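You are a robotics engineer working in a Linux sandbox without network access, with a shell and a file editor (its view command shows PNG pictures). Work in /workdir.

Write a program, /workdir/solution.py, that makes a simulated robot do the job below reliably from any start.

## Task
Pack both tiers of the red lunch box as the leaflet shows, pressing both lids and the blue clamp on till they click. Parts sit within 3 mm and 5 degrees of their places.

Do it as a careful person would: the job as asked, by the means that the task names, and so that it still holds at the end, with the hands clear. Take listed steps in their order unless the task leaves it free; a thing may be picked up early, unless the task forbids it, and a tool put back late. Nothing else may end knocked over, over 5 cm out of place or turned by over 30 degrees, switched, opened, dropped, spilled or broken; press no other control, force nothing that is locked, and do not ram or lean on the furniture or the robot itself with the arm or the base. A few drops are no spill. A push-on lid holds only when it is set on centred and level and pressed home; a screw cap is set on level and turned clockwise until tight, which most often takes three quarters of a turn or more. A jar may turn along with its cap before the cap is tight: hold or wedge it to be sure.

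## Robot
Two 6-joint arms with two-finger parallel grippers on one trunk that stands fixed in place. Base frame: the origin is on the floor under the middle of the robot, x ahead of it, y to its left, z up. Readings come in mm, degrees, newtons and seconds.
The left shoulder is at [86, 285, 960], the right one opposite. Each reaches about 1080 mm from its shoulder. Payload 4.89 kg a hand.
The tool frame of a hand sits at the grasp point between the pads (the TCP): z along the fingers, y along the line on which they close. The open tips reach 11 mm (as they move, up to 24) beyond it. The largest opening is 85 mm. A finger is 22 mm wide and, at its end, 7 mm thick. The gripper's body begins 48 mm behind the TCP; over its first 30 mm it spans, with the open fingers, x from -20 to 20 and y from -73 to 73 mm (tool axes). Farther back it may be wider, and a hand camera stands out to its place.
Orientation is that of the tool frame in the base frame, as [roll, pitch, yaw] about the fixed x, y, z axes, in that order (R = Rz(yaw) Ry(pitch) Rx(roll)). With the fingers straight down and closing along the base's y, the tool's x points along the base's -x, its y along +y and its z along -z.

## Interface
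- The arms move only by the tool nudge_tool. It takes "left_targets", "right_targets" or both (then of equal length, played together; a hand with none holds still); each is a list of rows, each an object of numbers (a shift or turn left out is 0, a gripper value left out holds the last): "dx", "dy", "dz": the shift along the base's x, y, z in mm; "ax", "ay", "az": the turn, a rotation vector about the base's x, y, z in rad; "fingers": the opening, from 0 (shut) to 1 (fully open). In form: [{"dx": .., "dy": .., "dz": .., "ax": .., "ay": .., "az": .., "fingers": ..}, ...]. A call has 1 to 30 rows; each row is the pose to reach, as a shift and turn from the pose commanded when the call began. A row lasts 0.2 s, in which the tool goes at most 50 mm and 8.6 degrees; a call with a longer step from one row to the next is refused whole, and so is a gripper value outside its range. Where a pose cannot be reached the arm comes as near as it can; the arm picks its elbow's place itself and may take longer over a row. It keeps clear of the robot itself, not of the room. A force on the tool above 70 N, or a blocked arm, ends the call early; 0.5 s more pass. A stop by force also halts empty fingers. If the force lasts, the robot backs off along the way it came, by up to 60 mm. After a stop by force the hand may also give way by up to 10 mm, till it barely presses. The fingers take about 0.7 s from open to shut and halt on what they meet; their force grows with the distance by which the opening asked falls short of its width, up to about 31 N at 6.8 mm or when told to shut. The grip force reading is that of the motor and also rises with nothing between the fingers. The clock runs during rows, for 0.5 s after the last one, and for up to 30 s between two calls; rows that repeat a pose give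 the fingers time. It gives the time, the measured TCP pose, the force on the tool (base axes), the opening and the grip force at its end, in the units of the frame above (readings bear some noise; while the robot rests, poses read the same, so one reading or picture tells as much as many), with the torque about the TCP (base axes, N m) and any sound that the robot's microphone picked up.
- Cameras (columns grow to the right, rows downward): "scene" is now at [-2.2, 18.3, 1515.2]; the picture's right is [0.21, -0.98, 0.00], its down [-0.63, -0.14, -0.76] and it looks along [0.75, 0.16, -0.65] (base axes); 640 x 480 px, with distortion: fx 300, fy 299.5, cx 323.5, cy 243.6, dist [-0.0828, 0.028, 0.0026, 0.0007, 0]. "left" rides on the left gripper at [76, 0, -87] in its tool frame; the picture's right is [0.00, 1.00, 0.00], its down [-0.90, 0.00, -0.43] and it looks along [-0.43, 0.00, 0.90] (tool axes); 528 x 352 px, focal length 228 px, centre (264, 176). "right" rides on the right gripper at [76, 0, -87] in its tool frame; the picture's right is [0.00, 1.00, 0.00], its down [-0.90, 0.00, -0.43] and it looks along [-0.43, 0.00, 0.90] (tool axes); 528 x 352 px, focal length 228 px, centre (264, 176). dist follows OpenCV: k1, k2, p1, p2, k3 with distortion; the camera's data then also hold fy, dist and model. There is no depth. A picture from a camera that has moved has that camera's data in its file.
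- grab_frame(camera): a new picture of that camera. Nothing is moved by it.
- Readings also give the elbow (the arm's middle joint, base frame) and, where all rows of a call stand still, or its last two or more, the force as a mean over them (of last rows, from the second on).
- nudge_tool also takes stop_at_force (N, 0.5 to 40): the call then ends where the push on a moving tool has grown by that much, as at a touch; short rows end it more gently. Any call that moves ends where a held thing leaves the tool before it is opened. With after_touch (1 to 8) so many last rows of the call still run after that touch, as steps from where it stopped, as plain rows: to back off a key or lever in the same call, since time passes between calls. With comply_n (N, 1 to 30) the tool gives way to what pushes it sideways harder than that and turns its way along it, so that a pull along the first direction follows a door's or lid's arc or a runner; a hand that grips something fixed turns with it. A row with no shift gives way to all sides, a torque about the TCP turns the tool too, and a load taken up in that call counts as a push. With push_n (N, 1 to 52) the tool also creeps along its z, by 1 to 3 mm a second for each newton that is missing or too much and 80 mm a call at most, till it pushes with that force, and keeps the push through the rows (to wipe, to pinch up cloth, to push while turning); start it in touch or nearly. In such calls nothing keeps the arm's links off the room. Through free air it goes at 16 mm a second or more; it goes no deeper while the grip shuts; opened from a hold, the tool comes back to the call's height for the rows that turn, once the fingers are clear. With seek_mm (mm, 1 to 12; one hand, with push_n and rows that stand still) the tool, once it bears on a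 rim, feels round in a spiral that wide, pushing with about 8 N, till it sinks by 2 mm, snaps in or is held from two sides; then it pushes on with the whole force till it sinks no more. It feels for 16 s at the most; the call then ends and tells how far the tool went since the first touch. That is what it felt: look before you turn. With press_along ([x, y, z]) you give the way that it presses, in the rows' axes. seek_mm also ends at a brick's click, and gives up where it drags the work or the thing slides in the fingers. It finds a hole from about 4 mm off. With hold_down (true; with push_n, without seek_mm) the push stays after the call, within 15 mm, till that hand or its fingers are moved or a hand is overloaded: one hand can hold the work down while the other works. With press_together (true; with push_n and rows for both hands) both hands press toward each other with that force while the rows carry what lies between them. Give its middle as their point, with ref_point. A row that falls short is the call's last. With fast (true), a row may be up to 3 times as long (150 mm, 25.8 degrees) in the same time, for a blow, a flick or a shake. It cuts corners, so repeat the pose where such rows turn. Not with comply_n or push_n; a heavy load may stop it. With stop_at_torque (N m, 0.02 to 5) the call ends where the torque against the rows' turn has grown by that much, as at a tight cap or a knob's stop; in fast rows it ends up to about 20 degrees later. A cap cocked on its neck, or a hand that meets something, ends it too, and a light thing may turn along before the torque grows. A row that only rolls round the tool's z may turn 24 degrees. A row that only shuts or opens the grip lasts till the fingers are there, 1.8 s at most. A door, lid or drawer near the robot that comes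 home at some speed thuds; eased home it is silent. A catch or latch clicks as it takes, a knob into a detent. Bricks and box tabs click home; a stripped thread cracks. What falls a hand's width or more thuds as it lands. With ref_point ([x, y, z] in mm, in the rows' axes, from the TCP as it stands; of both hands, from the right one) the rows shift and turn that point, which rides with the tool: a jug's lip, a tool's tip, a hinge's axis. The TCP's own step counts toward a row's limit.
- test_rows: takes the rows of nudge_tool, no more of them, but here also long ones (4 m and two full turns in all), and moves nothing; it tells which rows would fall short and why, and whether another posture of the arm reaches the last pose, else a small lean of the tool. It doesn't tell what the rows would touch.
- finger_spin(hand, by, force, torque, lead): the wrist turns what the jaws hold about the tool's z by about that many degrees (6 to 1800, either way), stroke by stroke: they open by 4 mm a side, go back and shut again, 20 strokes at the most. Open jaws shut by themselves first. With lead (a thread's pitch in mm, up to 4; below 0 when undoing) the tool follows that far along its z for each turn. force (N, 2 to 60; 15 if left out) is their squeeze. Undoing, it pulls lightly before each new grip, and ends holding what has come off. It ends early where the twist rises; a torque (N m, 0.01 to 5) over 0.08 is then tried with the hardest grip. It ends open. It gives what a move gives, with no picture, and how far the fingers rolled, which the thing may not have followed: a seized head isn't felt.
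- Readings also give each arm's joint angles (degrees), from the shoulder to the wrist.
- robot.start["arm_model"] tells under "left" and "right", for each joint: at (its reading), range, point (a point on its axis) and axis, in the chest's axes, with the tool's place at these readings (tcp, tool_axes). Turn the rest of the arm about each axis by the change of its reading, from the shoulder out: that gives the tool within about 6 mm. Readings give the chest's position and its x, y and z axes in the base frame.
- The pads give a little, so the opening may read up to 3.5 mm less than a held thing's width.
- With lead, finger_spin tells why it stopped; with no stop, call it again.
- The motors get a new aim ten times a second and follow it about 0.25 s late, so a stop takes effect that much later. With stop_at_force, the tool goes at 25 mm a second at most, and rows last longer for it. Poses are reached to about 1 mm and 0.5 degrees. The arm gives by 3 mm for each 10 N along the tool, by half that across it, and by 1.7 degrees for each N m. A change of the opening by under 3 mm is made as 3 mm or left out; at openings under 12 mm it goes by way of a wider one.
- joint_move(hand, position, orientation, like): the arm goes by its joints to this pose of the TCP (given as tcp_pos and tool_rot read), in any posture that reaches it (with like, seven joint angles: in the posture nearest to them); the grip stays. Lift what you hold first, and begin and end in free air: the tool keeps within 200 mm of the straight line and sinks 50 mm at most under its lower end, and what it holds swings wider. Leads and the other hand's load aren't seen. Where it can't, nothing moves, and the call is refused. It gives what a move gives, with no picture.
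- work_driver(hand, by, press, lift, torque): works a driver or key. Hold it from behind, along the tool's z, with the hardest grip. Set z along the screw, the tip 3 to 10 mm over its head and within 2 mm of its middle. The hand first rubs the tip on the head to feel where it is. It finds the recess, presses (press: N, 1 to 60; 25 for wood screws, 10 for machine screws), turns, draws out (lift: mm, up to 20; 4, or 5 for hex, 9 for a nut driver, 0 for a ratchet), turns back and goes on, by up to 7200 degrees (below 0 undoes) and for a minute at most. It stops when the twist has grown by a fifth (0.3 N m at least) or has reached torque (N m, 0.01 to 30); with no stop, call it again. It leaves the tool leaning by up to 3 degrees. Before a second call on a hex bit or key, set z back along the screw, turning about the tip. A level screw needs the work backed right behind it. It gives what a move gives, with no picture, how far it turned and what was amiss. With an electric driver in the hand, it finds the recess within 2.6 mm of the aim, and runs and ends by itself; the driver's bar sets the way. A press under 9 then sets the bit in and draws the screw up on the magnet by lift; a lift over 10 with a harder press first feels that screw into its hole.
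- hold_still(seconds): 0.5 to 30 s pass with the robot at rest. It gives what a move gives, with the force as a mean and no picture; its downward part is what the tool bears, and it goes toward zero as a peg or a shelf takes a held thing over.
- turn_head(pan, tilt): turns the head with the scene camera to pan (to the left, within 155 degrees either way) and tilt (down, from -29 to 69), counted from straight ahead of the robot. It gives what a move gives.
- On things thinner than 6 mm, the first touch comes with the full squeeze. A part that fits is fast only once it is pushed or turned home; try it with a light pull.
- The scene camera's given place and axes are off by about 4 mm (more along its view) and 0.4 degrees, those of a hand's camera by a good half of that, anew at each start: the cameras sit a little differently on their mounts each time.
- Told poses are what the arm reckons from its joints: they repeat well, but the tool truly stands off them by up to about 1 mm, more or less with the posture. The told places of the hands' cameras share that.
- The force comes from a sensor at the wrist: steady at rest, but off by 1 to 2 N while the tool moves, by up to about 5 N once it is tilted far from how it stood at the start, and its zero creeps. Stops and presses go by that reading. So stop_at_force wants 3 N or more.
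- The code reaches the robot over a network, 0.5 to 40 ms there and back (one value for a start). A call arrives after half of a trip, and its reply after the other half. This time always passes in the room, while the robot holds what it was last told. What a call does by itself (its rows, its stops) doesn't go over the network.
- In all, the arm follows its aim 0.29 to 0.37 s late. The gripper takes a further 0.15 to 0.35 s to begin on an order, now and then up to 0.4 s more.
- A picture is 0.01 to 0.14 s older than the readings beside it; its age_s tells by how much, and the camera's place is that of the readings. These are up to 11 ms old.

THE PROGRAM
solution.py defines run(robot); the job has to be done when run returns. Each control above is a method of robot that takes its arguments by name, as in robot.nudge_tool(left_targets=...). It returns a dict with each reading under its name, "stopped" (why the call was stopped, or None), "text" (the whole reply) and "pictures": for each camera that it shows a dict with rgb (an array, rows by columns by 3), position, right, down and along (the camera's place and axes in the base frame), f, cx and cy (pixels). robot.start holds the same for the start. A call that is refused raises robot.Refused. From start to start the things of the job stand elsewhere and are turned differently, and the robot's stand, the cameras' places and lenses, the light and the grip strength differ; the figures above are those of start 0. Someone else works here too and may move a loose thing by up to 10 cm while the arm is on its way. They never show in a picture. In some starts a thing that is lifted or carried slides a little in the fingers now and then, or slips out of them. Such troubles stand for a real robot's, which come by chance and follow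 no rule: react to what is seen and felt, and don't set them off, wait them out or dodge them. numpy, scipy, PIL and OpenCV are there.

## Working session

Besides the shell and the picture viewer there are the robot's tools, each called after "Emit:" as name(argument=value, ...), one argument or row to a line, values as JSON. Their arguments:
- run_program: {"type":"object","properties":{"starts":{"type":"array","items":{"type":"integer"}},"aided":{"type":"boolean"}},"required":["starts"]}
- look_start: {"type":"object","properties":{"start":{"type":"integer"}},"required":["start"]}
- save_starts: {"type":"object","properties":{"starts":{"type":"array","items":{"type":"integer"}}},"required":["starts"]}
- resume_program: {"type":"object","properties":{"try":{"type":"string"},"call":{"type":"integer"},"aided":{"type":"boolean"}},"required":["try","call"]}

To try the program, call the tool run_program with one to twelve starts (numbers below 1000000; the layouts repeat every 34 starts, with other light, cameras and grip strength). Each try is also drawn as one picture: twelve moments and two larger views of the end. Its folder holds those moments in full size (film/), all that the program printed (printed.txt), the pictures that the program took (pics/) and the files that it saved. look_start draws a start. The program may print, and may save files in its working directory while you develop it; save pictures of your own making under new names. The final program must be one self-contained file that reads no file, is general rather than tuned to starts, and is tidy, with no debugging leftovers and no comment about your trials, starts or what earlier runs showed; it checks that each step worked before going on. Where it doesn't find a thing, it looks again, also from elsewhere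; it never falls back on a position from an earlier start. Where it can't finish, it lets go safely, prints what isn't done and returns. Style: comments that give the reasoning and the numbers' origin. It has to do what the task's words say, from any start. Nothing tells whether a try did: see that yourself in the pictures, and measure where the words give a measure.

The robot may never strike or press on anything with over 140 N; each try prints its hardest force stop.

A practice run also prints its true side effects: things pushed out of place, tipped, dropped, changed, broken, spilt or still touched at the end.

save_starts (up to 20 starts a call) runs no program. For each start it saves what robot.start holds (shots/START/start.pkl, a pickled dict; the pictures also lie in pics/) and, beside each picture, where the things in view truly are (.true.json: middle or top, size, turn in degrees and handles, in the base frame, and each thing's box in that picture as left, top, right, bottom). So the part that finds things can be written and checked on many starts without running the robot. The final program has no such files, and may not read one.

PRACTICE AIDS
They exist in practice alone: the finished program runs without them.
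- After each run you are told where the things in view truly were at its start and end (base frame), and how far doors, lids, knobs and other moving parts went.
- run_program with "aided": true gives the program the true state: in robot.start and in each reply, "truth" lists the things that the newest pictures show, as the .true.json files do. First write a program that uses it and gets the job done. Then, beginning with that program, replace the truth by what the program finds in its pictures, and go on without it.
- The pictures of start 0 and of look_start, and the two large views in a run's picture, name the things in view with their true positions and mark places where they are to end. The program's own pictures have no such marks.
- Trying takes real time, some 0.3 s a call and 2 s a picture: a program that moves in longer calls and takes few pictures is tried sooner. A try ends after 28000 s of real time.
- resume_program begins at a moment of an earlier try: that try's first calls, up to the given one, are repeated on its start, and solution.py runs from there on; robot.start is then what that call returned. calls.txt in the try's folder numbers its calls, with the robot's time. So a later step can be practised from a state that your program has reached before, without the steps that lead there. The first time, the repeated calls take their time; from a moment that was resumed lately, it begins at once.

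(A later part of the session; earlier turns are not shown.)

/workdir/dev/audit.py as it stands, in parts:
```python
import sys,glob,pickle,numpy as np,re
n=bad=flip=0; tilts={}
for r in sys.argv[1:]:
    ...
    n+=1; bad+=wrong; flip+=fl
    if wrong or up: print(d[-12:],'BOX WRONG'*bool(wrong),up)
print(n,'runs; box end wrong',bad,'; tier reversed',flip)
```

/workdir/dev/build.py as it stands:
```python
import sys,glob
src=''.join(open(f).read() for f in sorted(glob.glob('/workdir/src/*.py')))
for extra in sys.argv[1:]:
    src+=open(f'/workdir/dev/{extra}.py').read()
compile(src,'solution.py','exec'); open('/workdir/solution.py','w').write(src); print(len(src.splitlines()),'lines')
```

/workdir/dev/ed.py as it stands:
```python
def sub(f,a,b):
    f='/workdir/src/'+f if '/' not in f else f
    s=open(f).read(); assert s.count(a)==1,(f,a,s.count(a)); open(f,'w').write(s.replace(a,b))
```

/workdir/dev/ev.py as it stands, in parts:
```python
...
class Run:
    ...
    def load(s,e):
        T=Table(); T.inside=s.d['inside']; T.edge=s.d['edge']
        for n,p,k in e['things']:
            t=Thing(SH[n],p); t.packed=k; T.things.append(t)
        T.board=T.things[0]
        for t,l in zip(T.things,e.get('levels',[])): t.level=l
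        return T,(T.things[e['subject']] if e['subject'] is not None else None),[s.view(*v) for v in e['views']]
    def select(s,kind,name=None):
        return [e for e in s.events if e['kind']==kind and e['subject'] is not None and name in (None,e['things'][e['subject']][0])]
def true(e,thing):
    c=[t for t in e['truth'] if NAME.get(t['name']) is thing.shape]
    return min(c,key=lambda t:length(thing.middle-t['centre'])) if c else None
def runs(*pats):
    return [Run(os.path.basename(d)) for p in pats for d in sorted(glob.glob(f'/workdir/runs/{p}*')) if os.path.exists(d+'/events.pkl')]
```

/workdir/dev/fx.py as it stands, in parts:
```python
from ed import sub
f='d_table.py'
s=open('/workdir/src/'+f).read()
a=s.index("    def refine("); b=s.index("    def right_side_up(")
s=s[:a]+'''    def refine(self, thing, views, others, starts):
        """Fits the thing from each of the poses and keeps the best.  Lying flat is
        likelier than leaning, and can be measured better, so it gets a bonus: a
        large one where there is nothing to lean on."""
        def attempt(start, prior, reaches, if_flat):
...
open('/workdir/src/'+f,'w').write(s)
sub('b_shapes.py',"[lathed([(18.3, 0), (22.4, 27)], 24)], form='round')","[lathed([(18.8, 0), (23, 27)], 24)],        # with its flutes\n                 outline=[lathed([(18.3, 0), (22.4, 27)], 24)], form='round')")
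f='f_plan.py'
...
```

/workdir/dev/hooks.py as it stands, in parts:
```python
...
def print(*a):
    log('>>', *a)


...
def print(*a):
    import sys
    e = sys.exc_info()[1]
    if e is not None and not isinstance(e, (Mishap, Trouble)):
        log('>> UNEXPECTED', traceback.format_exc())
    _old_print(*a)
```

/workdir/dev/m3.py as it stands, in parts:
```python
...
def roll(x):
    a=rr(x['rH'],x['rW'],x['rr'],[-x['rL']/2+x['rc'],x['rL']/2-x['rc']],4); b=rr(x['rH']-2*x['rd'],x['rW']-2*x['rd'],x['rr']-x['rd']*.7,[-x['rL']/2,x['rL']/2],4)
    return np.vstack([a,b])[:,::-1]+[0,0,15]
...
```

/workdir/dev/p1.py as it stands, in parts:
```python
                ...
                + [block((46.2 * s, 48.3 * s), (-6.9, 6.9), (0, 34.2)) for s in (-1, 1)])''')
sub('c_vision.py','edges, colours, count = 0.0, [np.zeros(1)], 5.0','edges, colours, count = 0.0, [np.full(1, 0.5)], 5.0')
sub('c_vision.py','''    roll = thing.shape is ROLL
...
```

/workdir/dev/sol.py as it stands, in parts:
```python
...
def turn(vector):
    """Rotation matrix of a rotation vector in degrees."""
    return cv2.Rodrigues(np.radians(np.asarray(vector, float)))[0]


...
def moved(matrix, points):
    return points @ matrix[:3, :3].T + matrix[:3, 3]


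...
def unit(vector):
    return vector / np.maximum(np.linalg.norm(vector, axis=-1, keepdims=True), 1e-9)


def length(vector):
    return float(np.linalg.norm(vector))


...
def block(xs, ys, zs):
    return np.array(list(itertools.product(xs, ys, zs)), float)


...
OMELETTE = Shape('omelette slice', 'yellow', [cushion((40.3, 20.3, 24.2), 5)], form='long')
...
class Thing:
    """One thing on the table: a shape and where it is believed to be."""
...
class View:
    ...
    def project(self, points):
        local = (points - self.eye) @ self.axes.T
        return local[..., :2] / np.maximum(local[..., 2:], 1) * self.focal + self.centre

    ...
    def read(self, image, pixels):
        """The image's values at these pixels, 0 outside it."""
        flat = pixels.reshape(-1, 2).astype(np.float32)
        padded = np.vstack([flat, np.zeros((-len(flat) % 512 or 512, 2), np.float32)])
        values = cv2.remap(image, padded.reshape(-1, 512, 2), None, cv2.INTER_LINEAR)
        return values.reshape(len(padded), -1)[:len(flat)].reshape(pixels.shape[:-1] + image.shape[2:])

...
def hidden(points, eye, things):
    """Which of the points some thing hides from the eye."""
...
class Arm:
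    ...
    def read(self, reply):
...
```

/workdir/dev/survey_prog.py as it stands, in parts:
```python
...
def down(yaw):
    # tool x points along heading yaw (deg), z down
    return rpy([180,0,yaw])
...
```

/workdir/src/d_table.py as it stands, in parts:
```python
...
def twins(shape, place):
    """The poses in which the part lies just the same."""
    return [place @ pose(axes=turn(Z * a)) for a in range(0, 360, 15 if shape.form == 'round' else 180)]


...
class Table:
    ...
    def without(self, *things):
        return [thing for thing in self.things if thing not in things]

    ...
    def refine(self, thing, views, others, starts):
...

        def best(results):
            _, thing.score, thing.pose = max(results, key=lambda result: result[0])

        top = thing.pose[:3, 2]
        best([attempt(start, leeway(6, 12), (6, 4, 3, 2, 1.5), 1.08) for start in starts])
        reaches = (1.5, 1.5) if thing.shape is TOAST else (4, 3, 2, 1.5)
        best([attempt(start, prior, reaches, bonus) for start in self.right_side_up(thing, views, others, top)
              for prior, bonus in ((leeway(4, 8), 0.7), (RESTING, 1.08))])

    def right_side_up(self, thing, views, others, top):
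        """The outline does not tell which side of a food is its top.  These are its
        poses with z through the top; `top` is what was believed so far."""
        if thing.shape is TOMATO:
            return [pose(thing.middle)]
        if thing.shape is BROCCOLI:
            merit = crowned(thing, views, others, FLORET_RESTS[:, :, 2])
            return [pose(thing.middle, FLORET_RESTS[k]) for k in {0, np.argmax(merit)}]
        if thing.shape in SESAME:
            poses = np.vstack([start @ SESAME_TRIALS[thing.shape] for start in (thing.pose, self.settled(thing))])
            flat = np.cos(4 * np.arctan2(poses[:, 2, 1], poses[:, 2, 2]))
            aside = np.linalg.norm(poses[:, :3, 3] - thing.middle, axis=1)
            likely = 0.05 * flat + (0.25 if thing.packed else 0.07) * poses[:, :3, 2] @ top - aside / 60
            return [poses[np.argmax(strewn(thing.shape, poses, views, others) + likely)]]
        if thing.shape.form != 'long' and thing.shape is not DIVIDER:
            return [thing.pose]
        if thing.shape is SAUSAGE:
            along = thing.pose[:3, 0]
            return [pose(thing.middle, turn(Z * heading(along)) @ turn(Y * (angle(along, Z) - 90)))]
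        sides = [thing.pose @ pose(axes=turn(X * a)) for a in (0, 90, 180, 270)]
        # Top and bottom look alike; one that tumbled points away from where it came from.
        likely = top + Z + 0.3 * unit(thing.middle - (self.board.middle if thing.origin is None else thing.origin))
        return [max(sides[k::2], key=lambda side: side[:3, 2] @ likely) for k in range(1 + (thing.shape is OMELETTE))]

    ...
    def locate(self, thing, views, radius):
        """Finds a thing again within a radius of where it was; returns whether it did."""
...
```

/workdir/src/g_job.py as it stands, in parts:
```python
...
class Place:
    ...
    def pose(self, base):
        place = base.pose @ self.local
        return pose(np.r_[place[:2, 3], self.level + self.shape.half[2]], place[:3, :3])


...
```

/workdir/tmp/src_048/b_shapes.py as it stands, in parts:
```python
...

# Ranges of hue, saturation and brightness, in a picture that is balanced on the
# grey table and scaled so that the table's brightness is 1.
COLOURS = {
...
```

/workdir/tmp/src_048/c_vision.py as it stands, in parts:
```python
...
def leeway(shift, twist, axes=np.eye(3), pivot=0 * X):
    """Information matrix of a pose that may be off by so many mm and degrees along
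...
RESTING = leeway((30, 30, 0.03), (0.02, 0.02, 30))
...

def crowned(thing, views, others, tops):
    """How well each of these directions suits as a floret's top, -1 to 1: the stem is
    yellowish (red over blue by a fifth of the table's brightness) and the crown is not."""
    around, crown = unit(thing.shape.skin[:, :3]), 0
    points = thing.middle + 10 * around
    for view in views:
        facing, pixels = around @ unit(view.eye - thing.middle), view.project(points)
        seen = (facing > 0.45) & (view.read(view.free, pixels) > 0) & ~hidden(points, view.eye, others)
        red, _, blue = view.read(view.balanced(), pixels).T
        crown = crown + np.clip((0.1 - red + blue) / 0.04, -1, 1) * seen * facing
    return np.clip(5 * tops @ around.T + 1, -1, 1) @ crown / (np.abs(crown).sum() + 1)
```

```bash
cd /workdir/dev; python build.py; cat data.py | head -12; python - <<'E'
from ev import *
import collections
r=Run('048_start186'); print(collections.Counter(e['kind'] for e in r.events))
for e in r.events:
    if e['subject'] is not None and e['things'][e['subject']][0]=='omelette slice':
        p=e['things'][e['subject']][1]; t=true(e,Thing(OMELETTE,p)); print(e['kind'],e['call'],len(e['views']),p[:3,3],p[:3,2],t and (t['centre'],t['yaw'],t['tilt']),[k for k in e if k not in('kind','call','subject','things','levels','truth','views')])
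E
```

```text
2406 lines
import sys,pickle,glob,time,cv2,numpy as np
import os
src=''.join(open(f).read() for f in sorted(glob.glob('/workdir/src/*.py')))
if not os.path.exists("/workdir/dev/sol.py") or open("/workdir/dev/sol.py").read()!=src: open("/workdir/dev/sol.py","w").write(src)
from sol import *
import sol
def mkview(f,cam):
    p=pickle.load(open(f,'rb')); v=View(p['rgb'],cam,pose(p['tcp'],p['R']),p['w']); v.picture=p; v.name=os.path.basename(f)[:-4]; return v
def mkcam(f):
    p=pickle.load(open(f,'rb')); return Camera(p,pose(p['tcp'],p['R']))
def survey(s):
    cams={k:mkcam(f'/workdir/runs/008_start{s}/sv_{k}_0.pkl') for k in ('left','right')}; vs=[]
Counter({'locate': 44, 'follow': 40, 'load': 25})
locate 595 2 [ 615.9  -178.46  749.  ] [-0.39 -0.04  0.92] ([617.0, -177.0, 748.0], 126.0, 20) ['radius']
load 617 1 [730.4  157.17 854.87] [ 0. -0.  1.] ([730.0, 157.0, 854.0], 0.0, 0) []
locate 628 2 [730.48 157.65 805.27] [ 0. -0.  1.] ([730.0, 157.0, 805.0], 0.0, 0) ['radius']
locate 633 2 [676.25   8.92 740.15] [-0.34 -0.94 -0.  ] ([677.0, 9.0, 740.0], 160.0, 90) ['radius']
load 654 1 [708.   -79.93 777.29] [-0.5   0.87 -0.  ] ([708.0, -79.0, 777.0], 30.0, 90) []
locate 664 2 [708.28 -79.69 751.84] [-0.5   0.87  0.01] ([708.0, -79.0, 752.0], 30.0, 90) ['radius']
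load 687 1 [731.56 134.11 854.62] [0. 0. 1.] ([731.0, 134.0, 854.0], 0.0, 180) []
locate 697 2 [730.24 134.14 805.46] [0. 0. 1.] ([730.0, 134.0, 805.0], 1.0, 180) ['radius']
```

```bash
cd /workdir/dev; cat > sp1.py <<'E'
from ev import *
U,V=np.meshgrid(np.arange(-16,16.01,.2),np.arange(11,-11.01,-.2))
out=[]
for r in runs('043','044','048','049'):
    for e in r.select('locate','omelette slice'):
        th=Thing(OMELETTE,e['things'][e['subject']][1]); t=true(e,th)
        if not t or length(th.middle-t['centre'])>2.5 or min(t['tilt'],180-t['tilt'])>25 or th.tilt>30: continue
        x=turn(Z*t['yaw'])@X; up=Z*(1 if t['tilt']<90 else -1)
        P=max((th.pose@pose(axes=np.diag(f)) for f in ((1,1,1),(-1,-1,1),(1,-1,-1),(-1,1,-1))),key=lambda p:p[:3,0]@x+p[:3,2]@up)
        T,th,views=r.load(e)
        for v in views:
            for s in (1,-1):
                f=s*P[:3,1]@unit(v.eye-th.middle)
                if f<.35: continue
                pts=moved(P,np.stack([U,0*U+s*10.15,V],-1)); sub=pts[::10,::10].reshape(-1,3)
                if v.read(v.free,v.project(sub)).mean()<.95 or hidden(sub,v.eye,T.without(th)).mean()>.03: continue
                im=v.read(v.rgb.astype('f4'),v.project(pts))
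                out.append(dict(run=r.name,s=s,f=f,scale=v.focal/length(v.eye-th.middle),im=im,packed=th.packed))
pickle.dump(out,open('/workdir/tmp/faces.pkl','wb')); print(len(out))
rows=[]
for s in (1,-1):
    o=sorted((o for o in out if o['s']==s),key=lambda o:-o['f']*o['scale']); print(len(o),[(round(a['f'],2),round(a['scale'],2)) for a in o[:60:10]])
    hp=lambda im:(lambda g:g-cv2.GaussianBlur(g,(0,0),8))(np.log(im[...,1]+5))
    ims=[hp(a['im']) for a in o[:60]]
    row=[np.mean(ims,0)*2]+ims[:4]
    rows.append(np.hstack([cv2.resize(np.clip(128+i*1200,0,255).astype('u1'),None,fx=2,fy=2) for i in row]))
cv2.imwrite('/workdir/tmp/a.png',np.vstack(rows))
E
python sp1.py
```

```text
318
175 [(np.float64(0.71), np.float64(1.33)), (np.float64(0.62), np.float64(1.3)), (np.float64(0.58), np.float64(1.31)), (np.float64(0.56), np.float64(1.34)), (np.float64(0.56), np.float64(1.34)), (np.float64(0.56), np.float64(1.31))]
143 [(np.float64(0.71), np.float64(1.33)), (np.float64(0.66), np.float64(1.31)), (np.float64(0.6), np.float64(1.31)), (np.float64(0.58), np.float64(1.31)), (np.float64(0.56), np.float64(1.33)), (np.float64(0.53), np.float64(1.34))]
```

View /workdir/tmp/a.png

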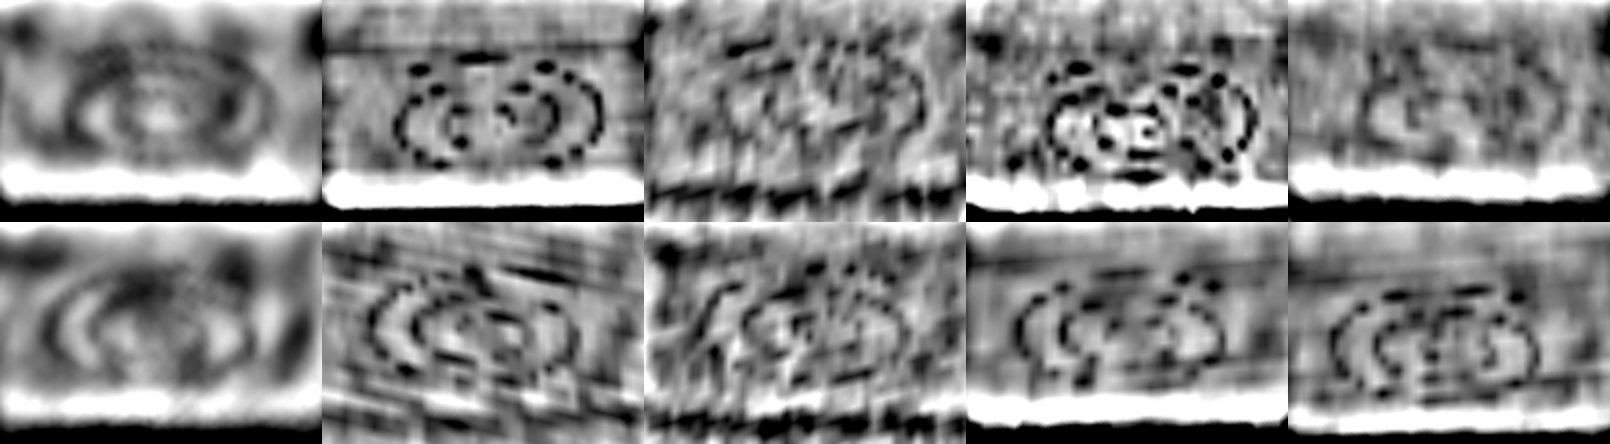

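```bash
cd /workdir/dev; cat > sp2.py <<'E'
import pickle,numpy as np,cv2
from scipy import ndimage,optimize
out=pickle.load(open('/workdir/tmp/faces.pkl','rb'))
def hp(o):
    g=np.log(o['im'][...,1]+5); g=g[:,::o['s']]
    d=cv2.GaussianBlur(g,(0,0),1.2)-cv2.GaussianBlur(g,(0,0),6); d[92:]=0; return -d/max(d[20:90,15:145].std(),1e-3)
D=[hp(o) for o in out]
ref=hp(sorted((o for o in out if o['s']==1),key=lambda o:-o['f']*o['scale'])[0])
for it in range(4):
    al=[]
    for d in D:
        m=cv2.matchTemplate(d.astype('f4'),ref[15:92,12:149].astype('f4'),cv2.TM_CCOEFF_NORMED)[5:26,2:23]
        y,x=np.unravel_index(m.argmax(),m.shape); al.append((m.max(),y-10,x-10,np.roll(d,(10-y,10-x),(0,1))))
    al.sort(key=lambda a:-a[0]); top=al[:100]
    my,mx=np.round(np.mean([a[1:3] for a in top],0)).astype(int)
    ref=np.roll(np.mean([a[3] for a in top],0),(my,mx),(0,1))
print(np.std([a[1:3] for a in top],0)*.2,my,mx)
def curve(p,t): 
    r=p[2]+p[3]*t; return p[0]+r*np.cos(t*2*np.pi*p[5]),p[1]+p[4]*r*np.sin(t*2*np.pi*p[5])
def val(p,t):
    x,z=curve(p,t); return ndimage.map_coordinates(ref,[(11-z)/.2,(x+16)/.2],order=1)
t=np.linspace(0.3,2,120); best=[]
for h in (1,-1):
    for asp in (.45,.55,.65):
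        r=optimize.minimize(lambda q:-val([*q,h],t).mean(),[0,0,2,4.7,asp],method='Nelder-Mead',options=dict(initial_simplex=np.array([0,0,2,4.7,asp])+np.vstack([np.zeros(5),np.diag([.5,.5,.5,.3,.05])])))
        best.append((r.fun,[*r.x,h]))
f,p=min(best); print(f,np.round(p,2)); tt=np.arange(-.4,2.7,.1); print(np.round(tt,1)); print(np.round(val(p,tt),1))
im=cv2.cvtColor(cv2.resize(np.clip(128-ref*50,0,255).astype('u1'),None,fx=4,fy=4),cv2.COLOR_GRAY2BGR); im2=im.copy()
for x,z in zip(*curve(p,np.arange(-.2,2.4,.02))): cv2.circle(im2,(int((x+16)*20+2),int((11-z)*20+2)),2,(0,0,255),-1)
cv2.imwrite('/workdir/tmp/a.png',np.hstack([im,im2]))
E
python sp2.py
```

```text
[0.6568866  0.73965127] -1 0
-0.6237703561782837 [0.11 0.44 1.99 4.68 0.48 1.  ]
[-0.4 -0.3 -0.2 -0.1 -0.   0.1  0.2  0.3  0.4  0.5  0.6  0.7  0.8  0.9
  1.   1.1  1.2  1.3  1.4  1.5  1.6  1.7  1.8  1.9  2.   2.1  2.2  2.3
  2.4  2.5  2.6]
[-1.  -1.  -0.9 -0.3  0.4  0.6  0.1  0.2  0.4  0.6  0.9  0.5 -0.2  0.8
  1.1  0.9  0.4  0.3  0.9  1.2  1.4  0.  -0.3  0.5  0.5  0.9  0.5  0.8
 -0.6  0.3  0.3]
```

View /workdir/tmp/a.png

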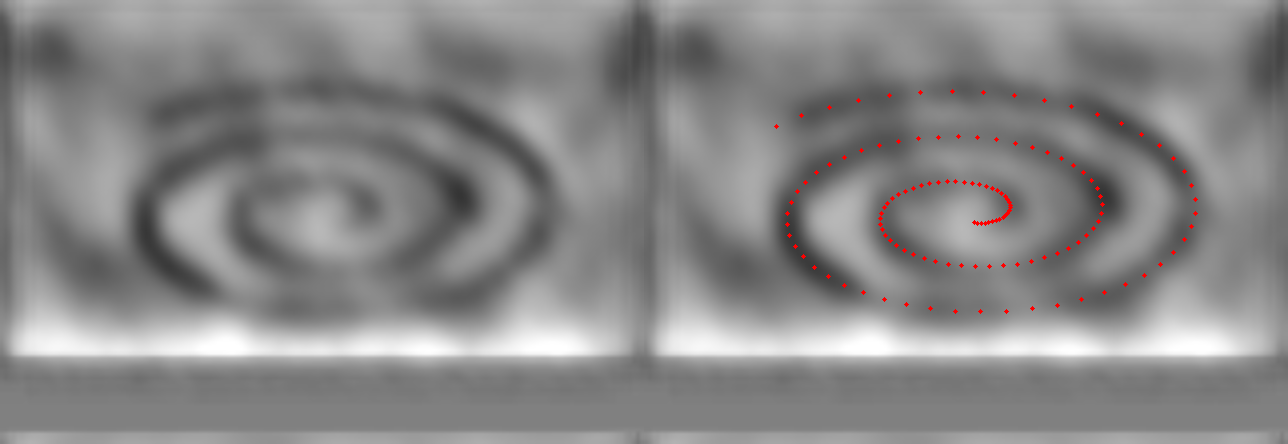

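```bash
cd /workdir/dev; cat > sp3.py <<'E'
from ev import *
data=[]
for r in runs('03','04'):
    for e in r.select('locate','omelette slice'):
        th=Thing(OMELETTE,e['things'][e['subject']][1]); t=true(e,th)
        if not t or length(th.middle-t['centre'])>2.5 or len(e['views'])>4: continue
        lay=int(r.name.split('start')[1])%34
        if abs(t['tilt']-90)<10 and abs(th.tilt-90)<10: kind='side'; sign=0
        elif min(t['tilt'],180-t['tilt'])<26 and th.tilt<30 and r.name>'043': kind='up'; sign=1 if t['tilt']<90 else -1
        else: continue
        try: T,th,views=r.load(e)
        except Exception as x: continue
        for v in views: v.maps={}
        data.append((r.name,lay,e['call'],kind,sign,th,views,T.without(th)))
print(len(data))
turns=np.linspace(0,2.35,150)**.5*2.35**.5
SP=np.c_[(2.1+4.7*turns)*np.cos(2*np.pi*turns),0*turns+10.15,.48*(2.1+4.7*turns)*np.sin(2*np.pi*turns)]
def coiled(place,views,others,dx=1.2,dz=.6,blur=1.2):
    shifts=block(np.arange(-dx,dx+.01,.3),[0],np.arange(-dz,dz+.01,.3))
    tot=0;W=0
    for view,side in itertools.product(views,twins(OMELETTE,place)):
        ray=view.eye-side[:3,3]; f=side[:3,1]@unit(ray); scale=view.focal/length(ray)
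        if f<.35: continue
        p=moved(side,SP)
        if view.read(view.free,view.project(p)).min()==0 or hidden(p,view.eye,others).any(): continue
        g=np.log(view.rgb[...,1]+np.float32(5)); lines=cv2.GaussianBlur(g,(0,0),blur*scale)-cv2.GaussianBlur(g,(0,0),.2*scale)
        d=np.array([view.read(lines,view.project(moved(side,SP*k+shifts[:,None]))) for k in ((1,1,1),(-1,1,-1))])
        c=(d[0]-d[1]).mean(1)/d.std()
        w=(f*scale)**2; tot+=w*(c.max()+c.min()); W+=w
    return tot,W
for kw in (dict(),dict(dx=.6,dz=.3),dict(dx=1.5,dz=.9),dict(blur=.7)):
    res=[(d,*coiled(d[5].pose,d[6],d[7],**kw)) for d in data]
    up=np.array([(d[4]*t,w) for d,t,w in res if d[3]=='up' and w>0])
    print(kw,len(up),'upright: pct',np.percentile(up[:,0],[0,1,5,25,50,75]),'wrong',(up[:,0]<0).mean().round(2))
    print('  side:',' '.join(f"{d[1]}:{t:.1f}" for d,t,w in sorted(res,key=lambda r:r[0][1]) if d[3]=='side'))
print([(d[0],d[2]) for d,t,w in sorted(res,key=lambda r:r[0][1]) if d[3]=='side'])
E
python sp3.py
```

```text
222
{} 201 upright: pct [-0.31 -0.24 -0.08  0.17  0.47  0.81] wrong 0.09
  side: 0:2.5 0:0.4 0:3.7 0:-0.9 0:3.1 0:2.4 0:2.8 0:0.6 0:1.9 0:1.8 7:1.9 7:2.5 7:-0.5 7:3.1 7:0.8 16:-2.8 16:-2.7 16:-2.5 16:-2.0 16:-1.9
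{'dx': 0.6, 'dz': 0.3} 201 upright: pct [-0.42 -0.31 -0.11  0.16  0.51  0.94] wrong 0.1
  side: 0:1.2 0:0.7 0:5.1 0:-1.6 0:3.5 0:3.0 0:4.3 0:0.7 0:2.4 0:2.8 7:1.4 7:2.8 7:-1.6 7:3.5 7:0.1 16:-3.9 16:-3.5 16:-2.7 16:-3.2 16:-2.1
{'dx': 1.5, 'dz': 0.9} 201 upright: pct [-0.35 -0.18 -0.05  0.2   0.47  0.71] wrong 0.08
  side: 0:2.6 0:1.0 0:2.9 0:0.5 0:3.3 0:2.0 0:2.4 0:1.1 0:1.6 0:1.6 7:1.9 7:2.4 7:0.4 7:2.4 7:1.1 16:-2.5 16:-2.5 16:-2.7 16:-1.8 16:-1.9
{'blur': 0.7} 201 upright: pct [-0.51 -0.41 -0.17  0.14  0.45  0.82] wrong 0.14
  side: 0:3.0 0:0.2 0:3.7 0:-1.0 0:3.2 0:2.9 0:3.1 0:0.7 0:2.5 0:2.1 7:1.8 7:2.4 7:-0.5 7:3.1 7:0.8 16:-2.5 16:-2.5 16:-2.0 16:-2.4 16:-2.0
[('031_start102', 641), ('031_start102', 673), ('031_start102', 706), ('041_start136', 207), ('041_start136', 776), ('041_start136', 808), ('041_start136', 841), ('044_start170', 800), ('044_start170', 833), ('044_start170', 866), ('031_start109', 611), ('031_start109', 643), ('041_start143', 591), ('041_start143', 626), ('044_start177', 694), ('031_start118', 600), ('031_start118', 636), ('042_start152', 763), ('048_start186', 633), ('048_start186', 664)]
```

```bash
cd /workdir/dev; cat > p.py <<'E'
from ed import sub
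sub('b_shapes.py', '''
# Ranges of hue, saturation and brightness''', '''# The spiral on the cut face at an omelette slice's +y, as measured in close pictures: 2.35 turns, 4.7 mm
# apart along the slice and about half that across it.  The other face looks just the same from outside.
SPIRAL = np.array([(turn(Y * -360 * turns) @ X * (2.1 + 4.7 * turns)) * (1, 0, 0.48) + Y * OMELETTE.half[1]
                   for turns in 2.35 * np.sqrt(np.linspace(0, 1, 150))])

# Ranges of hue, saturation and brightness''')
sub('c_vision.py', '''def crowned(thing, views, others, tops):''', '''def coiled(thing, views, others):
    """How much better an omelette slice's spiral suits its pose than the same one upside down.
    Close views onto a cut face give about 2, slanting ones 0.5; noise stays under 0.4."""
    shifts, total = block(np.linspace(-1.5, 1.5, 11), [0], np.linspace(-0.9, 0.9, 7)), 0
    spirals = np.array([SPIRAL, SPIRAL * (-1, 1, -1)])[:, None] + shifts[:, None]       # the fit may be so far off
    for view, side in itertools.product(views, (thing.pose, thing.pose @ pose(axes=turn(Z * 180)))):
        facing, scale = side[:3, 1] @ unit(view.eye - thing.middle), view.focal / length(view.eye - thing.middle)
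        face = moved(side, SPIRAL)
        if facing > 0.35 and view.read(view.free, view.project(face)).all() and not any(hidden(face, view.eye, others)):
            green = np.log(view.rgb[..., 1] + np.float32(5))
            lines = cv2.GaussianBlur(green, (0, 0), 1.2 * scale) - cv2.GaussianBlur(green, (0, 0), 0.2 * scale)
            dark = view.read(lines, view.project(moved(side, spirals)))
            lead = (dark[0] - dark[1]).mean(1) / (dark.std() + 1e-6)
            total += (facing * scale) ** 2 * (lead.max() + lead.min())
    return total


def crowned(thing, views, others, tops):''')
sub('d_table.py', '''              for prior, bonus in ((leeway(4, 8), 0.7), (RESTING, 1.08))])
''', '''              for prior, bonus in ((leeway(4, 8), 0.7), (RESTING, 1.08))])
        # The spiral needs the exact pose.  It has to be twice as clear where the slice seems to stand upright.
        if thing.shape is OMELETTE and coiled(thing, views, others) < -0.45 * (1 + abs(thing.pose[2, 2])):
            thing.pose = thing.pose @ pose(axes=turn(X * 180))
''')
sub('d_table.py', '''        # Top and bottom look alike; one that tumbled''', '''        # Top and bottom have one shape; a part that tumbled''')
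E
python p.py; python build.py; awk 'length>120' ../solution.py; cat > sp4.py <<'E'
exec(open('sp3.py').read().split('print(len(data))')[0])
t=np.linspace(0,2.35,150)**.5*2.35**.5
print(np.abs(SPIRAL-np.c_[(2.1+4.7*t)*np.cos(2*np.pi*t),0*t+10.15,.48*(2.1+4.7*t)*np.sin(2*np.pi*t)]).max())
t0=time.time(); res=[(d,coiled(d[5],d[6],d[7])) for d in data]; print((time.time()-t0)/len(res))
print(np.percentile([d[4]*t for d,t in res if d[3]=='up'],[0,5,50]),' '.join(f"{d[1]}:{t:.1f}" for d,t in sorted(res,key=lambda r:r[0][1]) if d[3]=='side'))
for name in ('048_start186','044_start170','044_start177'):
    r=Run(name)
    for e in r.select('locate','omelette slice'):
        T,th,views=r.load(e); z=th.pose[:3,2]; th.level=getattr(th,'level',0); T.locate(th,views,15); print(name,e['call'],z,th.pose[:3,2],true(e,th)['tilt'])
E
python sp4.py
```

```text
2430 lines
4.5130565951012613e-14
0.004860743746027216
[-0.35 -0.05  0.46] 0:2.6 0:1.0 0:2.9 0:0.5 0:3.3 0:2.0 0:2.4 0:1.1 0:1.6 0:1.6 7:1.9 7:2.4 7:0.4 7:2.4 7:1.1 16:-2.5 16:-2.5 16:-2.7 16:-1.8 16:-1.9
048_start186 595 [-0.39 -0.04  0.92] [-0.37 -0.01  0.93] 20
048_start186 628 [ 0. -0.  1.] [ 0. -0.  1.] 0
048_start186 633 [-0.34 -0.94 -0.  ] [ 0.36  0.93 -0.  ] 90
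048_start186 664 [-0.5   0.87  0.01] [ 0.52 -0.86  0.  ] 90
048_start186 697 [0. 0. 1.] [ 0. -0.  1.] 180
044_start170 763 [0. 0. 1.] [-0. -0.  1.] 0
044_start170 793 [-0. -0.  1.] [-0.  0.  1.] 0
044_start170 800 [-0.23  0.97 -0.  ] [-0.19  0.98 -0.  ] 90
044_start170 833 [-0.5  -0.87 -0.  ] [-0.49 -0.87 -0.  ] 90
044_start170 866 [-0.5   0.87  0.  ] [-0.5   0.86  0.  ] 90
044_start170 898 [-0. -0.  1.] [ 0. -0.  1.] 0
044_start177 651 [-0. -0.  1.] [-0. -0.  1.] 0
044_start177 689 [-0. -0.  1.] [-0.  0.  1.] 0
044_start177 694 [-0.22  0.98  0.  ] [-0.21  0.98 -0.  ] 90
044_start177 728 [-0.5  -0.87  0.  ] [ 0.09 -1.    0.  ] 90
044_start177 762 [-0.  0.  1.] [-0. -0.  1.] 0
044_start177 795 [-0.   -0.01  1.  ] [-0. -0.  1.] 0
```

```bash
cd /workdir/dev; sed -i "s/    if wrong or up: print/    if fl: FL.append(int(d.split('start')[1])%34)\n    if wrong or up: print/; s/^n=bad=flip=0;/FL=[]; n=bad=flip=0;/; s/'; tier reversed',flip/'; tier reversed',flip,sorted(FL)/" audit.py; python audit.py 040 041 042 043 044 048 049 | tail -1; python build.py hooks
```

```text
80 runs; box end wrong 0 ; tier reversed 23 [0, 0, 9, 9, 11, 11, 12, 12, 14, 14, 21, 21, 24, 24, 28, 28, 28, 29, 29, 29, 32, 32, 33]
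2674 lines
```

Emit:
run_program(
  starts=[238,245,247,249,250,252,254,259,262,266,267,270],
  aided=true,
)

```text
start 238: the program ran to its end; ended at 2713 s after 1433 calls; force stops 0; side effects: none; picture: runs/059_start238/film.png
truly, at the start (base frame, mm): lunch box middle [755.0, 228.0, 753.0], turned -175.0 degrees; box divider middle [579.0, 204.0, 747.0], turned -176.0 degrees; side dish tier middle [723.0, 380.0, 753.0], turned -1.0 degrees; rice roll middle [730.0, -286.0, 745.0], turned -9.0 degrees; rice roll middle [951.0, 115.0, 745.0], turned 38.0 degrees; rice roll middle [885.0, -261.0, 745.0], turned 135.0 degrees; sesame toast finger middle [689.0, 107.0, 746.0], turned 60.0 degrees; sesame toast finger middle [732.0, -66.0, 752.0], turned -127.0 degrees; salad cup middle [916.0, 242.0, 743.0], turned -135.0 degrees; stew cup middle [675.0, 9.0, 755.0], turned -78.0 degrees; omelette slice middle [880.0, 139.0, 740.0], turned 11.0 degrees; omelette slice middle [587.0, -143.0, 742.0], turned 82.0 degrees; small sausage middle [854.0, -108.0, 751.0], turned 169.0 degrees; small sausage middle [987.0, -218.0, 739.0], turned 43.0 degrees; cherry tomato middle [593.0, -211.0, 741.0], turned -22.0 degrees; cherry tomato middle [710.0, -169.0, 753.0], turned -171.0 degrees
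truly, at the end (base frame, mm): lunch box middle [757.0, 226.0, 753.0], turned -175.0 degrees; side dish tier middle [758.0, 226.0, 808.0], turned 5.0 degrees; sealing lid middle [757.0, 226.0, 781.0], turned -175.0 degrees; lunch box lid middle [758.0, 226.0, 836.0], turned 5.0 degrees; lid clamp middle [757.0, 226.0, 803.0], turned -175.0 degrees
[1432] >> The lunch box is packed and closed.

start 245: the program ran to its end; ended at 2223 s after 1127 calls; force stops 0; side effects: none; picture: runs/059_start245/film.png
truly, at the start (base frame, mm): lunch box middle [759.0, 107.0, 753.0], turned 105.0 degrees; box divider middle [943.0, 169.0, 747.0], turned 153.0 degrees; side dish tier middle [810.0, 296.0, 753.0], turned -3.0 degrees; rice roll middle [679.0, -109.0, 757.0], turned 95.0 degrees; rice roll middle [595.0, -309.0, 745.0], turned -179.0 degrees; rice roll middle [751.0, -90.0, 757.0], turned -109.0 degrees; sesame toast finger middle [782.0, -214.0, 752.0], turned -55.0 degrees; sesame toast finger middle [762.0, -387.0, 740.0], turned -49.0 degrees; salad cup middle [915.0, -200.0, 755.0], turned 3.0 degrees; stew cup middle [660.0, -343.0, 755.0], turned -16.0 degrees; omelette slice middle [854.0, -242.0, 754.0], turned 109.0 degrees; omelette slice middle [800.0, -6.0, 740.0], turned 12.0 degrees; small sausage middle [831.0, -310.0, 751.0], turned -164.0 degrees; small sausage middle [935.0, -289.0, 746.0], turned -155.0 degrees; cherry tomato middle [593.0, -47.0, 741.0], turned 35.0 degrees; cherry tomato middle [877.0, -382.0, 742.0], turned 109.0 degrees
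truly, at the end (base frame, mm): lunch box middle [761.0, 105.0, 753.0], turned 105.0 degrees; side dish tier middle [761.0, 105.0, 808.0], turned -75.0 degrees; sealing lid middle [761.0, 105.0, 781.0], turned 105.0 degrees; lunch box lid middle [761.0, 105.0, 836.0], turned -75.0 degrees; lid clamp middle [761.0, 105.0, 803.0], turned 105.0 degrees
[1126] >> The lunch box is packed and closed.

start 247: the program ran to its end; ended at 2391 s after 1208 calls; force stops 0; side effects: none; picture: runs/059_start247/film.png
truly, at the start (base frame, mm): lunch box middle [786.0, 86.0, 753.0], turned -152.0 degrees; box divider middle [618.0, 160.0, 747.0], turned 31.0 degrees; side dish tier middle [777.0, 267.0, 753.0], turned 6.0 degrees; rice roll middle [830.0, -226.0, 757.0], turned 161.0 degrees; rice roll middle [618.0, -62.0, 757.0], turned 113.0 degrees; rice roll middle [966.0, -59.0, 745.0], turned 75.0 degrees; sesame toast finger middle [685.0, -329.0, 752.0], turned 13.0 degrees; sesame toast finger middle [715.0, -139.0, 752.0], turned -149.0 degrees; salad cup middle [930.0, 187.0, 743.0], turned -165.0 degrees; stew cup middle [787.0, -139.0, 755.0], turned -79.0 degrees; omelette slice middle [607.0, 41.0, 742.0], turned -4.0 degrees; omelette slice middle [624.0, -304.0, 754.0], turned -37.0 degrees; small sausage middle [907.0, -336.0, 751.0], turned -104.0 degrees; small sausage middle [966.0, -135.0, 739.0], turned -56.0 degrees; cherry tomato middle [734.0, -395.0, 741.0], turned -43.0 degrees; cherry tomato middle [642.0, -376.0, 741.0], turned 39.0 degrees
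truly, at the end (base frame, mm): lunch box middle [787.0, 86.0, 753.0], turned -152.0 degrees; side dish tier middle [787.0, 86.0, 808.0], turned 28.0 degrees; sealing lid middle [787.0, 86.0, 781.0], turned -152.0 degrees; lunch box lid middle [787.0, 86.0, 836.0], turned 28.0 degrees; lid clamp middle [787.0, 86.0, 803.0], turned -152.0 degrees
[1207] >> The lunch box is packed and closed.

start 249: the program ran to its end; ended at 2031 s after 1060 calls; force stops 0; side effects: none; picture: runs/059_start249/film.png
truly, at the start (base frame, mm): lunch box middle [790.0, 123.0, 753.0], turned 179.0 degrees; box divider middle [636.0, 271.0, 747.0], turned 95.0 degrees; side dish tier middle [804.0, 346.0, 753.0], turned 2.0 degrees; rice roll middle [627.0, -152.0, 757.0], turned -143.0 degrees; rice roll middle [844.0, -174.0, 757.0], turned 147.0 degrees; rice roll middle [620.0, 41.0, 750.0], turned -168.0 degrees; sesame toast finger middle [915.0, -122.0, 752.0], turned -153.0 degrees; sesame toast finger middle [835.0, -345.0, 740.0], turned 41.0 degrees; salad cup middle [925.0, 132.0, 743.0], turned -163.0 degrees; stew cup middle [857.0, -38.0, 755.0], turned 96.0 degrees; omelette slice middle [593.0, 121.0, 742.0], turned 30.0 degrees; omelette slice middle [651.0, -253.0, 754.0], turned 108.0 degrees; small sausage middle [933.0, 30.0, 739.0], turned -98.0 degrees; small sausage middle [604.0, 206.0, 739.0], turned -49.0 degrees; cherry tomato middle [713.0, -328.0, 741.0], turned 146.0 degrees; cherry tomato middle [622.0, -351.0, 741.0], turned 16.0 degrees
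truly, at the end (base frame, mm): lunch box middle [792.0, 122.0, 753.0], turned 179.0 degrees; side dish tier middle [793.0, 123.0, 808.0], turned -1.0 degrees; sealing lid middle [792.0, 122.0, 781.0], turned 179.0 degrees; lunch box lid middle [793.0, 123.0, 836.0], turned -1.0 degrees; lid clamp middle [792.0, 122.0, 803.0], turned 179.0 degrees
[1059] >> The lunch box is packed and closed.

start 250: the program ran to its end; ended at 2228 s after 1126 calls; force stops 0; side effects: none; picture: runs/059_start250/film.png
truly, at the start (base frame, mm): lunch box middle [907.0, 82.0, 753.0], turned -1.0 degrees; box divider middle [627.0, 255.0, 747.0], turned 127.0 degrees; side dish tier middle [799.0, 245.0, 753.0], turned -15.0 degrees; rice roll middle [918.0, -279.0, 757.0], turned 4.0 degrees; rice roll middle [706.0, -319.0, 757.0], turned -20.0 degrees; rice roll middle [661.0, 20.0, 745.0], turned -32.0 degrees; sesame toast finger middle [633.0, -272.0, 752.0], turned -99.0 degrees; sesame toast finger middle [627.0, -391.0, 740.0], turned -113.0 degrees; salad cup middle [648.0, -63.0, 755.0], turned 73.0 degrees; stew cup middle [890.0, -118.0, 755.0], turned -152.0 degrees; omelette slice middle [758.0, -387.0, 742.0], turned -94.0 degrees; omelette slice middle [685.0, 132.0, 742.0], turned 7.0 degrees; small sausage middle [957.0, -181.0, 739.0], turned -174.0 degrees; small sausage middle [744.0, -77.0, 751.0], turned 125.0 degrees; cherry tomato middle [769.0, 3.0, 741.0], turned -93.0 degrees; cherry tomato middle [831.0, -12.0, 741.0], turned -114.0 degrees
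truly, at the end (base frame, mm): lunch box middle [820.0, 102.0, 753.0], turned -1.0 degrees; side dish tier middle [820.0, 102.0, 808.0], turned 0.0 degrees; sealing lid middle [820.0, 102.0, 781.0], turned 179.0 degrees; lunch box lid middle [820.0, 102.0, 836.0], turned 0.0 degrees; lid clamp middle [820.0, 102.0, 803.0], turned 0.0 degrees
[1125] >> The lunch box is packed and closed.

start 252: the program ran to its end; ended at 1967 s after 1020 calls; force stops 0; side effects: none; picture: runs/059_start252/film.png
truly, at the start (base frame, mm): lunch box middle [796.0, -106.0, 753.0], turned -95.0 degrees; box divider middle [683.0, -69.0, 747.0], turned 153.0 degrees; side dish tier middle [761.0, 111.0, 753.0], turned 9.0 degrees; rice roll middle [675.0, -218.0, 750.0], turned 19.0 degrees; rice roll middle [863.0, -248.0, 757.0], turned 176.0 degrees; rice roll middle [615.0, -602.0, 745.0], turned 159.0 degrees; sesame toast finger middle [612.0, -343.0, 752.0], turned 110.0 degrees; sesame toast finger middle [903.0, -538.0, 752.0], turned -55.0 degrees; salad cup middle [573.0, -253.0, 743.0], turned 158.0 degrees; stew cup middle [659.0, -467.0, 755.0], turned -78.0 degrees; omelette slice middle [915.0, -141.0, 742.0], turned -163.0 degrees; omelette slice middle [588.0, -453.0, 742.0], turned -127.0 degrees; small sausage middle [986.0, -146.0, 739.0], turned -90.0 degrees; small sausage middle [854.0, -483.0, 751.0], turned 131.0 degrees; cherry tomato middle [803.0, -460.0, 753.0], turned 103.0 degrees; cherry tomato middle [780.0, -372.0, 753.0], turned 149.0 degrees
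truly, at the end (base frame, mm): lunch box middle [777.0, -48.0, 753.0], turned -80.0 degrees; side dish tier middle [777.0, -48.0, 808.0], turned 101.0 degrees; sealing lid middle [777.0, -48.0, 781.0], turned -80.0 degrees; lunch box lid middle [777.0, -48.0, 836.0], turned 100.0 degrees; lid clamp middle [777.0, -48.0, 803.0], turned 101.0 degrees
[1018] >> The lunch box is packed and closed.

start 254: the program ran to its end; ended at 2281 s after 1172 calls; force stops 0; side effects: none; picture: runs/059_start254/film.png
truly, at the start (base frame, mm): lunch box middle [730.0, 121.0, 753.0], turned 0.0 degrees; box divider middle [611.0, 276.0, 747.0], turned 176.0 degrees; side dish tier middle [781.0, 283.0, 753.0], turned 2.0 degrees; rice roll middle [707.0, -358.0, 749.0], turned 17.0 degrees; rice roll middle [736.0, 23.0, 746.0], turned -96.0 degrees; rice roll middle [803.0, -359.0, 745.0], turned 71.0 degrees; sesame toast finger middle [876.0, -241.0, 752.0], turned 86.0 degrees; sesame toast finger middle [713.0, -76.0, 752.0], turned -109.0 degrees; salad cup middle [959.0, -63.0, 751.0], turned -67.0 degrees; stew cup middle [907.0, 43.0, 743.0], turned -96.0 degrees; omelette slice middle [616.0, -178.0, 748.0], turned 127.0 degrees; omelette slice middle [677.0, 9.0, 740.0], turned 160.0 degrees; small sausage middle [630.0, -374.0, 739.0], turned 145.0 degrees; small sausage middle [794.0, -278.0, 751.0], turned 114.0 degrees; cherry tomato middle [585.0, 50.0, 741.0], turned -101.0 degrees; cherry tomato middle [931.0, -202.0, 753.0], turned 103.0 degrees
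truly, at the end (base frame, mm): lunch box middle [734.0, 121.0, 753.0], turned 0.0 degrees; side dish tier middle [735.0, 121.0, 808.0], turned 0.0 degrees; sealing lid middle [734.0, 121.0, 781.0], turned -180.0 degrees; lunch box lid middle [735.0, 121.0, 836.0], turned -180.0 degrees; lid clamp middle [734.0, 121.0, 803.0], turned 0.0 degrees
[1171] >> The lunch box is packed and closed.

start 259: the program ran to its end; ended at 1930 s after 1009 calls; force stops 0; side effects: none; picture: runs/059_start259/film.png
truly, at the start (base frame, mm): lunch box middle [769.0, 190.0, 753.0], turned 3.0 degrees; box divider middle [617.0, 217.0, 747.0], turned -47.0 degrees; side dish tier middle [809.0, 341.0, 753.0], turned -12.0 degrees; rice roll middle [787.0, 51.0, 745.0], turned 63.0 degrees; rice roll middle [636.0, 65.0, 745.0], turned -164.0 degrees; rice roll middle [816.0, -20.0, 757.0], turned -75.0 degrees; sesame toast finger middle [719.0, -201.0, 752.0], turned 48.0 degrees; sesame toast finger middle [602.0, -319.0, 740.0], turned -19.0 degrees; salad cup middle [950.0, -44.0, 743.0], turned -45.0 degrees; stew cup middle [775.0, -322.0, 743.0], turned 163.0 degrees; omelette slice middle [936.0, -126.0, 750.0], turned -153.0 degrees; omelette slice middle [593.0, 118.0, 742.0], turned -176.0 degrees; small sausage middle [963.0, 29.0, 739.0], turned -139.0 degrees; small sausage middle [703.0, 58.0, 739.0], turned 177.0 degrees; cherry tomato middle [586.0, -213.0, 741.0], turned -78.0 degrees; cherry tomato middle [583.0, -84.0, 741.0], turned -31.0 degrees
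truly, at the end (base frame, mm): lunch box middle [771.0, 191.0, 753.0], turned 4.0 degrees; side dish tier middle [771.0, 192.0, 808.0], turned 3.0 degrees; sealing lid middle [771.0, 191.0, 781.0], turned -176.0 degrees; lunch box lid middle [771.0, 192.0, 836.0], turned 4.0 degrees; lid clamp middle [771.0, 191.0, 803.0], turned -176.0 degrees
[1008] >> The lunch box is packed and closed.

start 262: the program ran to its end; ended at 2055 s after 1042 calls; force stops 0; side effects: none; picture: runs/059_start262/film.png
truly, at the start (base frame, mm): lunch box middle [848.0, 72.0, 753.0], turned -166.0 degrees; box divider middle [608.0, 12.0, 747.0], turned 6.0 degrees; side dish tier middle [723.0, 232.0, 753.0], turned -1.0 degrees; rice roll middle [641.0, -287.0, 757.0], turned 99.0 degrees; rice roll middle [703.0, -184.0, 757.0], turned -107.0 degrees; rice roll middle [761.0, -282.0, 757.0], turned -90.0 degrees; sesame toast finger middle [845.0, -409.0, 749.0], turned 172.0 degrees; sesame toast finger middle [639.0, -433.0, 740.0], turned 130.0 degrees; salad cup middle [953.0, -164.0, 743.0], turned -4.0 degrees; stew cup middle [692.0, 1.0, 743.0], turned -44.0 degrees; omelette slice middle [877.0, -341.0, 754.0], turned -103.0 degrees; omelette slice middle [793.0, -193.0, 754.0], turned 60.0 degrees; small sausage middle [598.0, -75.0, 739.0], turned 126.0 degrees; small sausage middle [963.0, -377.0, 739.0], turned -89.0 degrees; cherry tomato middle [587.0, -163.0, 741.0], turned -62.0 degrees; cherry tomato middle [785.0, -443.0, 741.0], turned 73.0 degrees
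truly, at the end (base frame, mm): lunch box middle [808.0, 91.0, 753.0], turned -167.0 degrees; side dish tier middle [808.0, 92.0, 808.0], turned 14.0 degrees; sealing lid middle [808.0, 91.0, 781.0], turned 14.0 degrees; lunch box lid middle [808.0, 92.0, 836.0], turned 14.0 degrees; lid clamp middle [808.0, 91.0, 803.0], turned -167.0 degrees
[1041] >> The lunch box is packed and closed.

start 266: the program ran to its end; ended at 2531 s after 1308 calls; force stops 0; side effects: none; picture: runs/059_start266/film.png
truly, at the start (base frame, mm): lunch box middle [877.0, 95.0, 753.0], turned 52.0 degrees; box divider middle [708.0, 102.0, 747.0], turned 119.0 degrees; side dish tier middle [815.0, 330.0, 753.0], turned 172.0 degrees; rice roll middle [894.0, -53.0, 757.0], turned 98.0 degrees; rice roll middle [698.0, -105.0, 757.0], turned 84.0 degrees; rice roll middle [953.0, -113.0, 745.0], turned -102.0 degrees; sesame toast finger middle [772.0, -113.0, 752.0], turned 107.0 degrees; sesame toast finger middle [852.0, -395.0, 740.0], turned 81.0 degrees; salad cup middle [605.0, 66.0, 743.0], turned -1.0 degrees; stew cup middle [678.0, -342.0, 755.0], turned -63.0 degrees; omelette slice middle [719.0, -39.0, 754.0], turned -174.0 degrees; omelette slice middle [834.0, -319.0, 754.0], turned -16.0 degrees; small sausage middle [602.0, -49.0, 739.0], turned 95.0 degrees; small sausage middle [783.0, -214.0, 751.0], turned -112.0 degrees; cherry tomato middle [903.0, -222.0, 753.0], turned -111.0 degrees; cherry tomato middle [755.0, -389.0, 741.0], turned 72.0 degrees
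truly, at the end (base frame, mm): lunch box middle [848.0, 115.0, 753.0], turned 67.0 degrees; side dish tier middle [848.0, 115.0, 808.0], turned -113.0 degrees; sealing lid middle [848.0, 115.0, 781.0], turned 67.0 degrees; lunch box lid middle [848.0, 115.0, 836.0], turned -113.0 degrees; lid clamp middle [848.0, 115.0, 803.0], turned 67.0 degrees
[1307] >> The lunch box is packed and closed.

start 267: the program ran to its end; ended at 2402 s after 1252 calls; force stops 0; side effects: none; picture: runs/059_start267/film.png
truly, at the start (base frame, mm): lunch box middle [846.0, 108.0, 753.0], turned 73.0 degrees; box divider middle [668.0, 66.0, 747.0], turned -87.0 degrees; side dish tier middle [829.0, 314.0, 753.0], turned 4.0 degrees; rice roll middle [591.0, -219.0, 746.0], turned 155.0 degrees; rice roll middle [665.0, -382.0, 745.0], turned -56.0 degrees; rice roll middle [697.0, -131.0, 757.0], turned 99.0 degrees; sesame toast finger middle [767.0, -247.0, 752.0], turned -94.0 degrees; sesame toast finger middle [654.0, -1.0, 740.0], turned 127.0 degrees; salad cup middle [668.0, -215.0, 755.0], turned -45.0 degrees; stew cup middle [727.0, -40.0, 755.0], turned -98.0 degrees; omelette slice middle [598.0, -305.0, 748.0], turned 12.0 degrees; omelette slice middle [710.0, 180.0, 742.0], turned -82.0 degrees; small sausage middle [962.0, 63.0, 739.0], turned 81.0 degrees; small sausage middle [603.0, -78.0, 745.0], turned -151.0 degrees; cherry tomato middle [958.0, -161.0, 741.0], turned 63.0 degrees; cherry tomato middle [910.0, -317.0, 753.0], turned 169.0 degrees
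truly, at the end (base frame, mm): lunch box middle [846.0, 108.0, 753.0], turned 73.0 degrees; side dish tier middle [846.0, 109.0, 808.0], turned -107.0 degrees; sealing lid middle [846.0, 108.0, 781.0], turned -107.0 degrees; lunch box lid middle [846.0, 109.0, 836.0], turned 73.0 degrees; lid clamp middle [846.0, 108.0, 803.0], turned -107.0 degrees
[1251] >> The lunch box is packed and closed.

start 270: the program ran to its end; ended at 2117 s after 1117 calls; force stops 0; side effects: none; picture: runs/059_start270/film.png
truly, at the start (base frame, mm): lunch box middle [793.0, 7.0, 753.0], turned -90.0 degrees; box divider middle [650.0, 154.0, 747.0], turned 89.0 degrees; side dish tier middle [816.0, 187.0, 753.0], turned 6.0 degrees; rice roll middle [644.0, 73.0, 745.0], turned -120.0 degrees; rice roll middle [876.0, -115.0, 745.0], turned -90.0 degrees; rice roll middle [873.0, -345.0, 757.0], turned 137.0 degrees; sesame toast finger middle [952.0, -326.0, 740.0], turned -84.0 degrees; sesame toast finger middle [755.0, -366.0, 752.0], turned 98.0 degrees; salad cup middle [669.0, -89.0, 743.0], turned -51.0 degrees; stew cup middle [909.0, 3.0, 743.0], turned -41.0 degrees; omelette slice middle [583.0, -311.0, 742.0], turned 82.0 degrees; omelette slice middle [633.0, -246.0, 754.0], turned -105.0 degrees; small sausage middle [593.0, -83.0, 739.0], turned 38.0 degrees; small sausage middle [674.0, -363.0, 751.0], turned -130.0 degrees; cherry tomato middle [815.0, -335.0, 753.0], turned 24.0 degrees; cherry tomato middle [888.0, -204.0, 753.0], turned 76.0 degrees
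truly, at the end (base frame, mm): lunch box middle [791.0, 5.0, 753.0], turned -91.0 degrees; side dish tier middle [791.0, 5.0, 808.0], turned -91.0 degrees; sealing lid middle [791.0, 5.0, 781.0], turned 88.0 degrees; lunch box lid middle [791.0, 5.0, 836.0], turned -91.0 degrees; lid clamp middle [791.0, 5.0, 803.0], turned -91.0 degrees
[1116] >> The lunch box is packed and closed.
```

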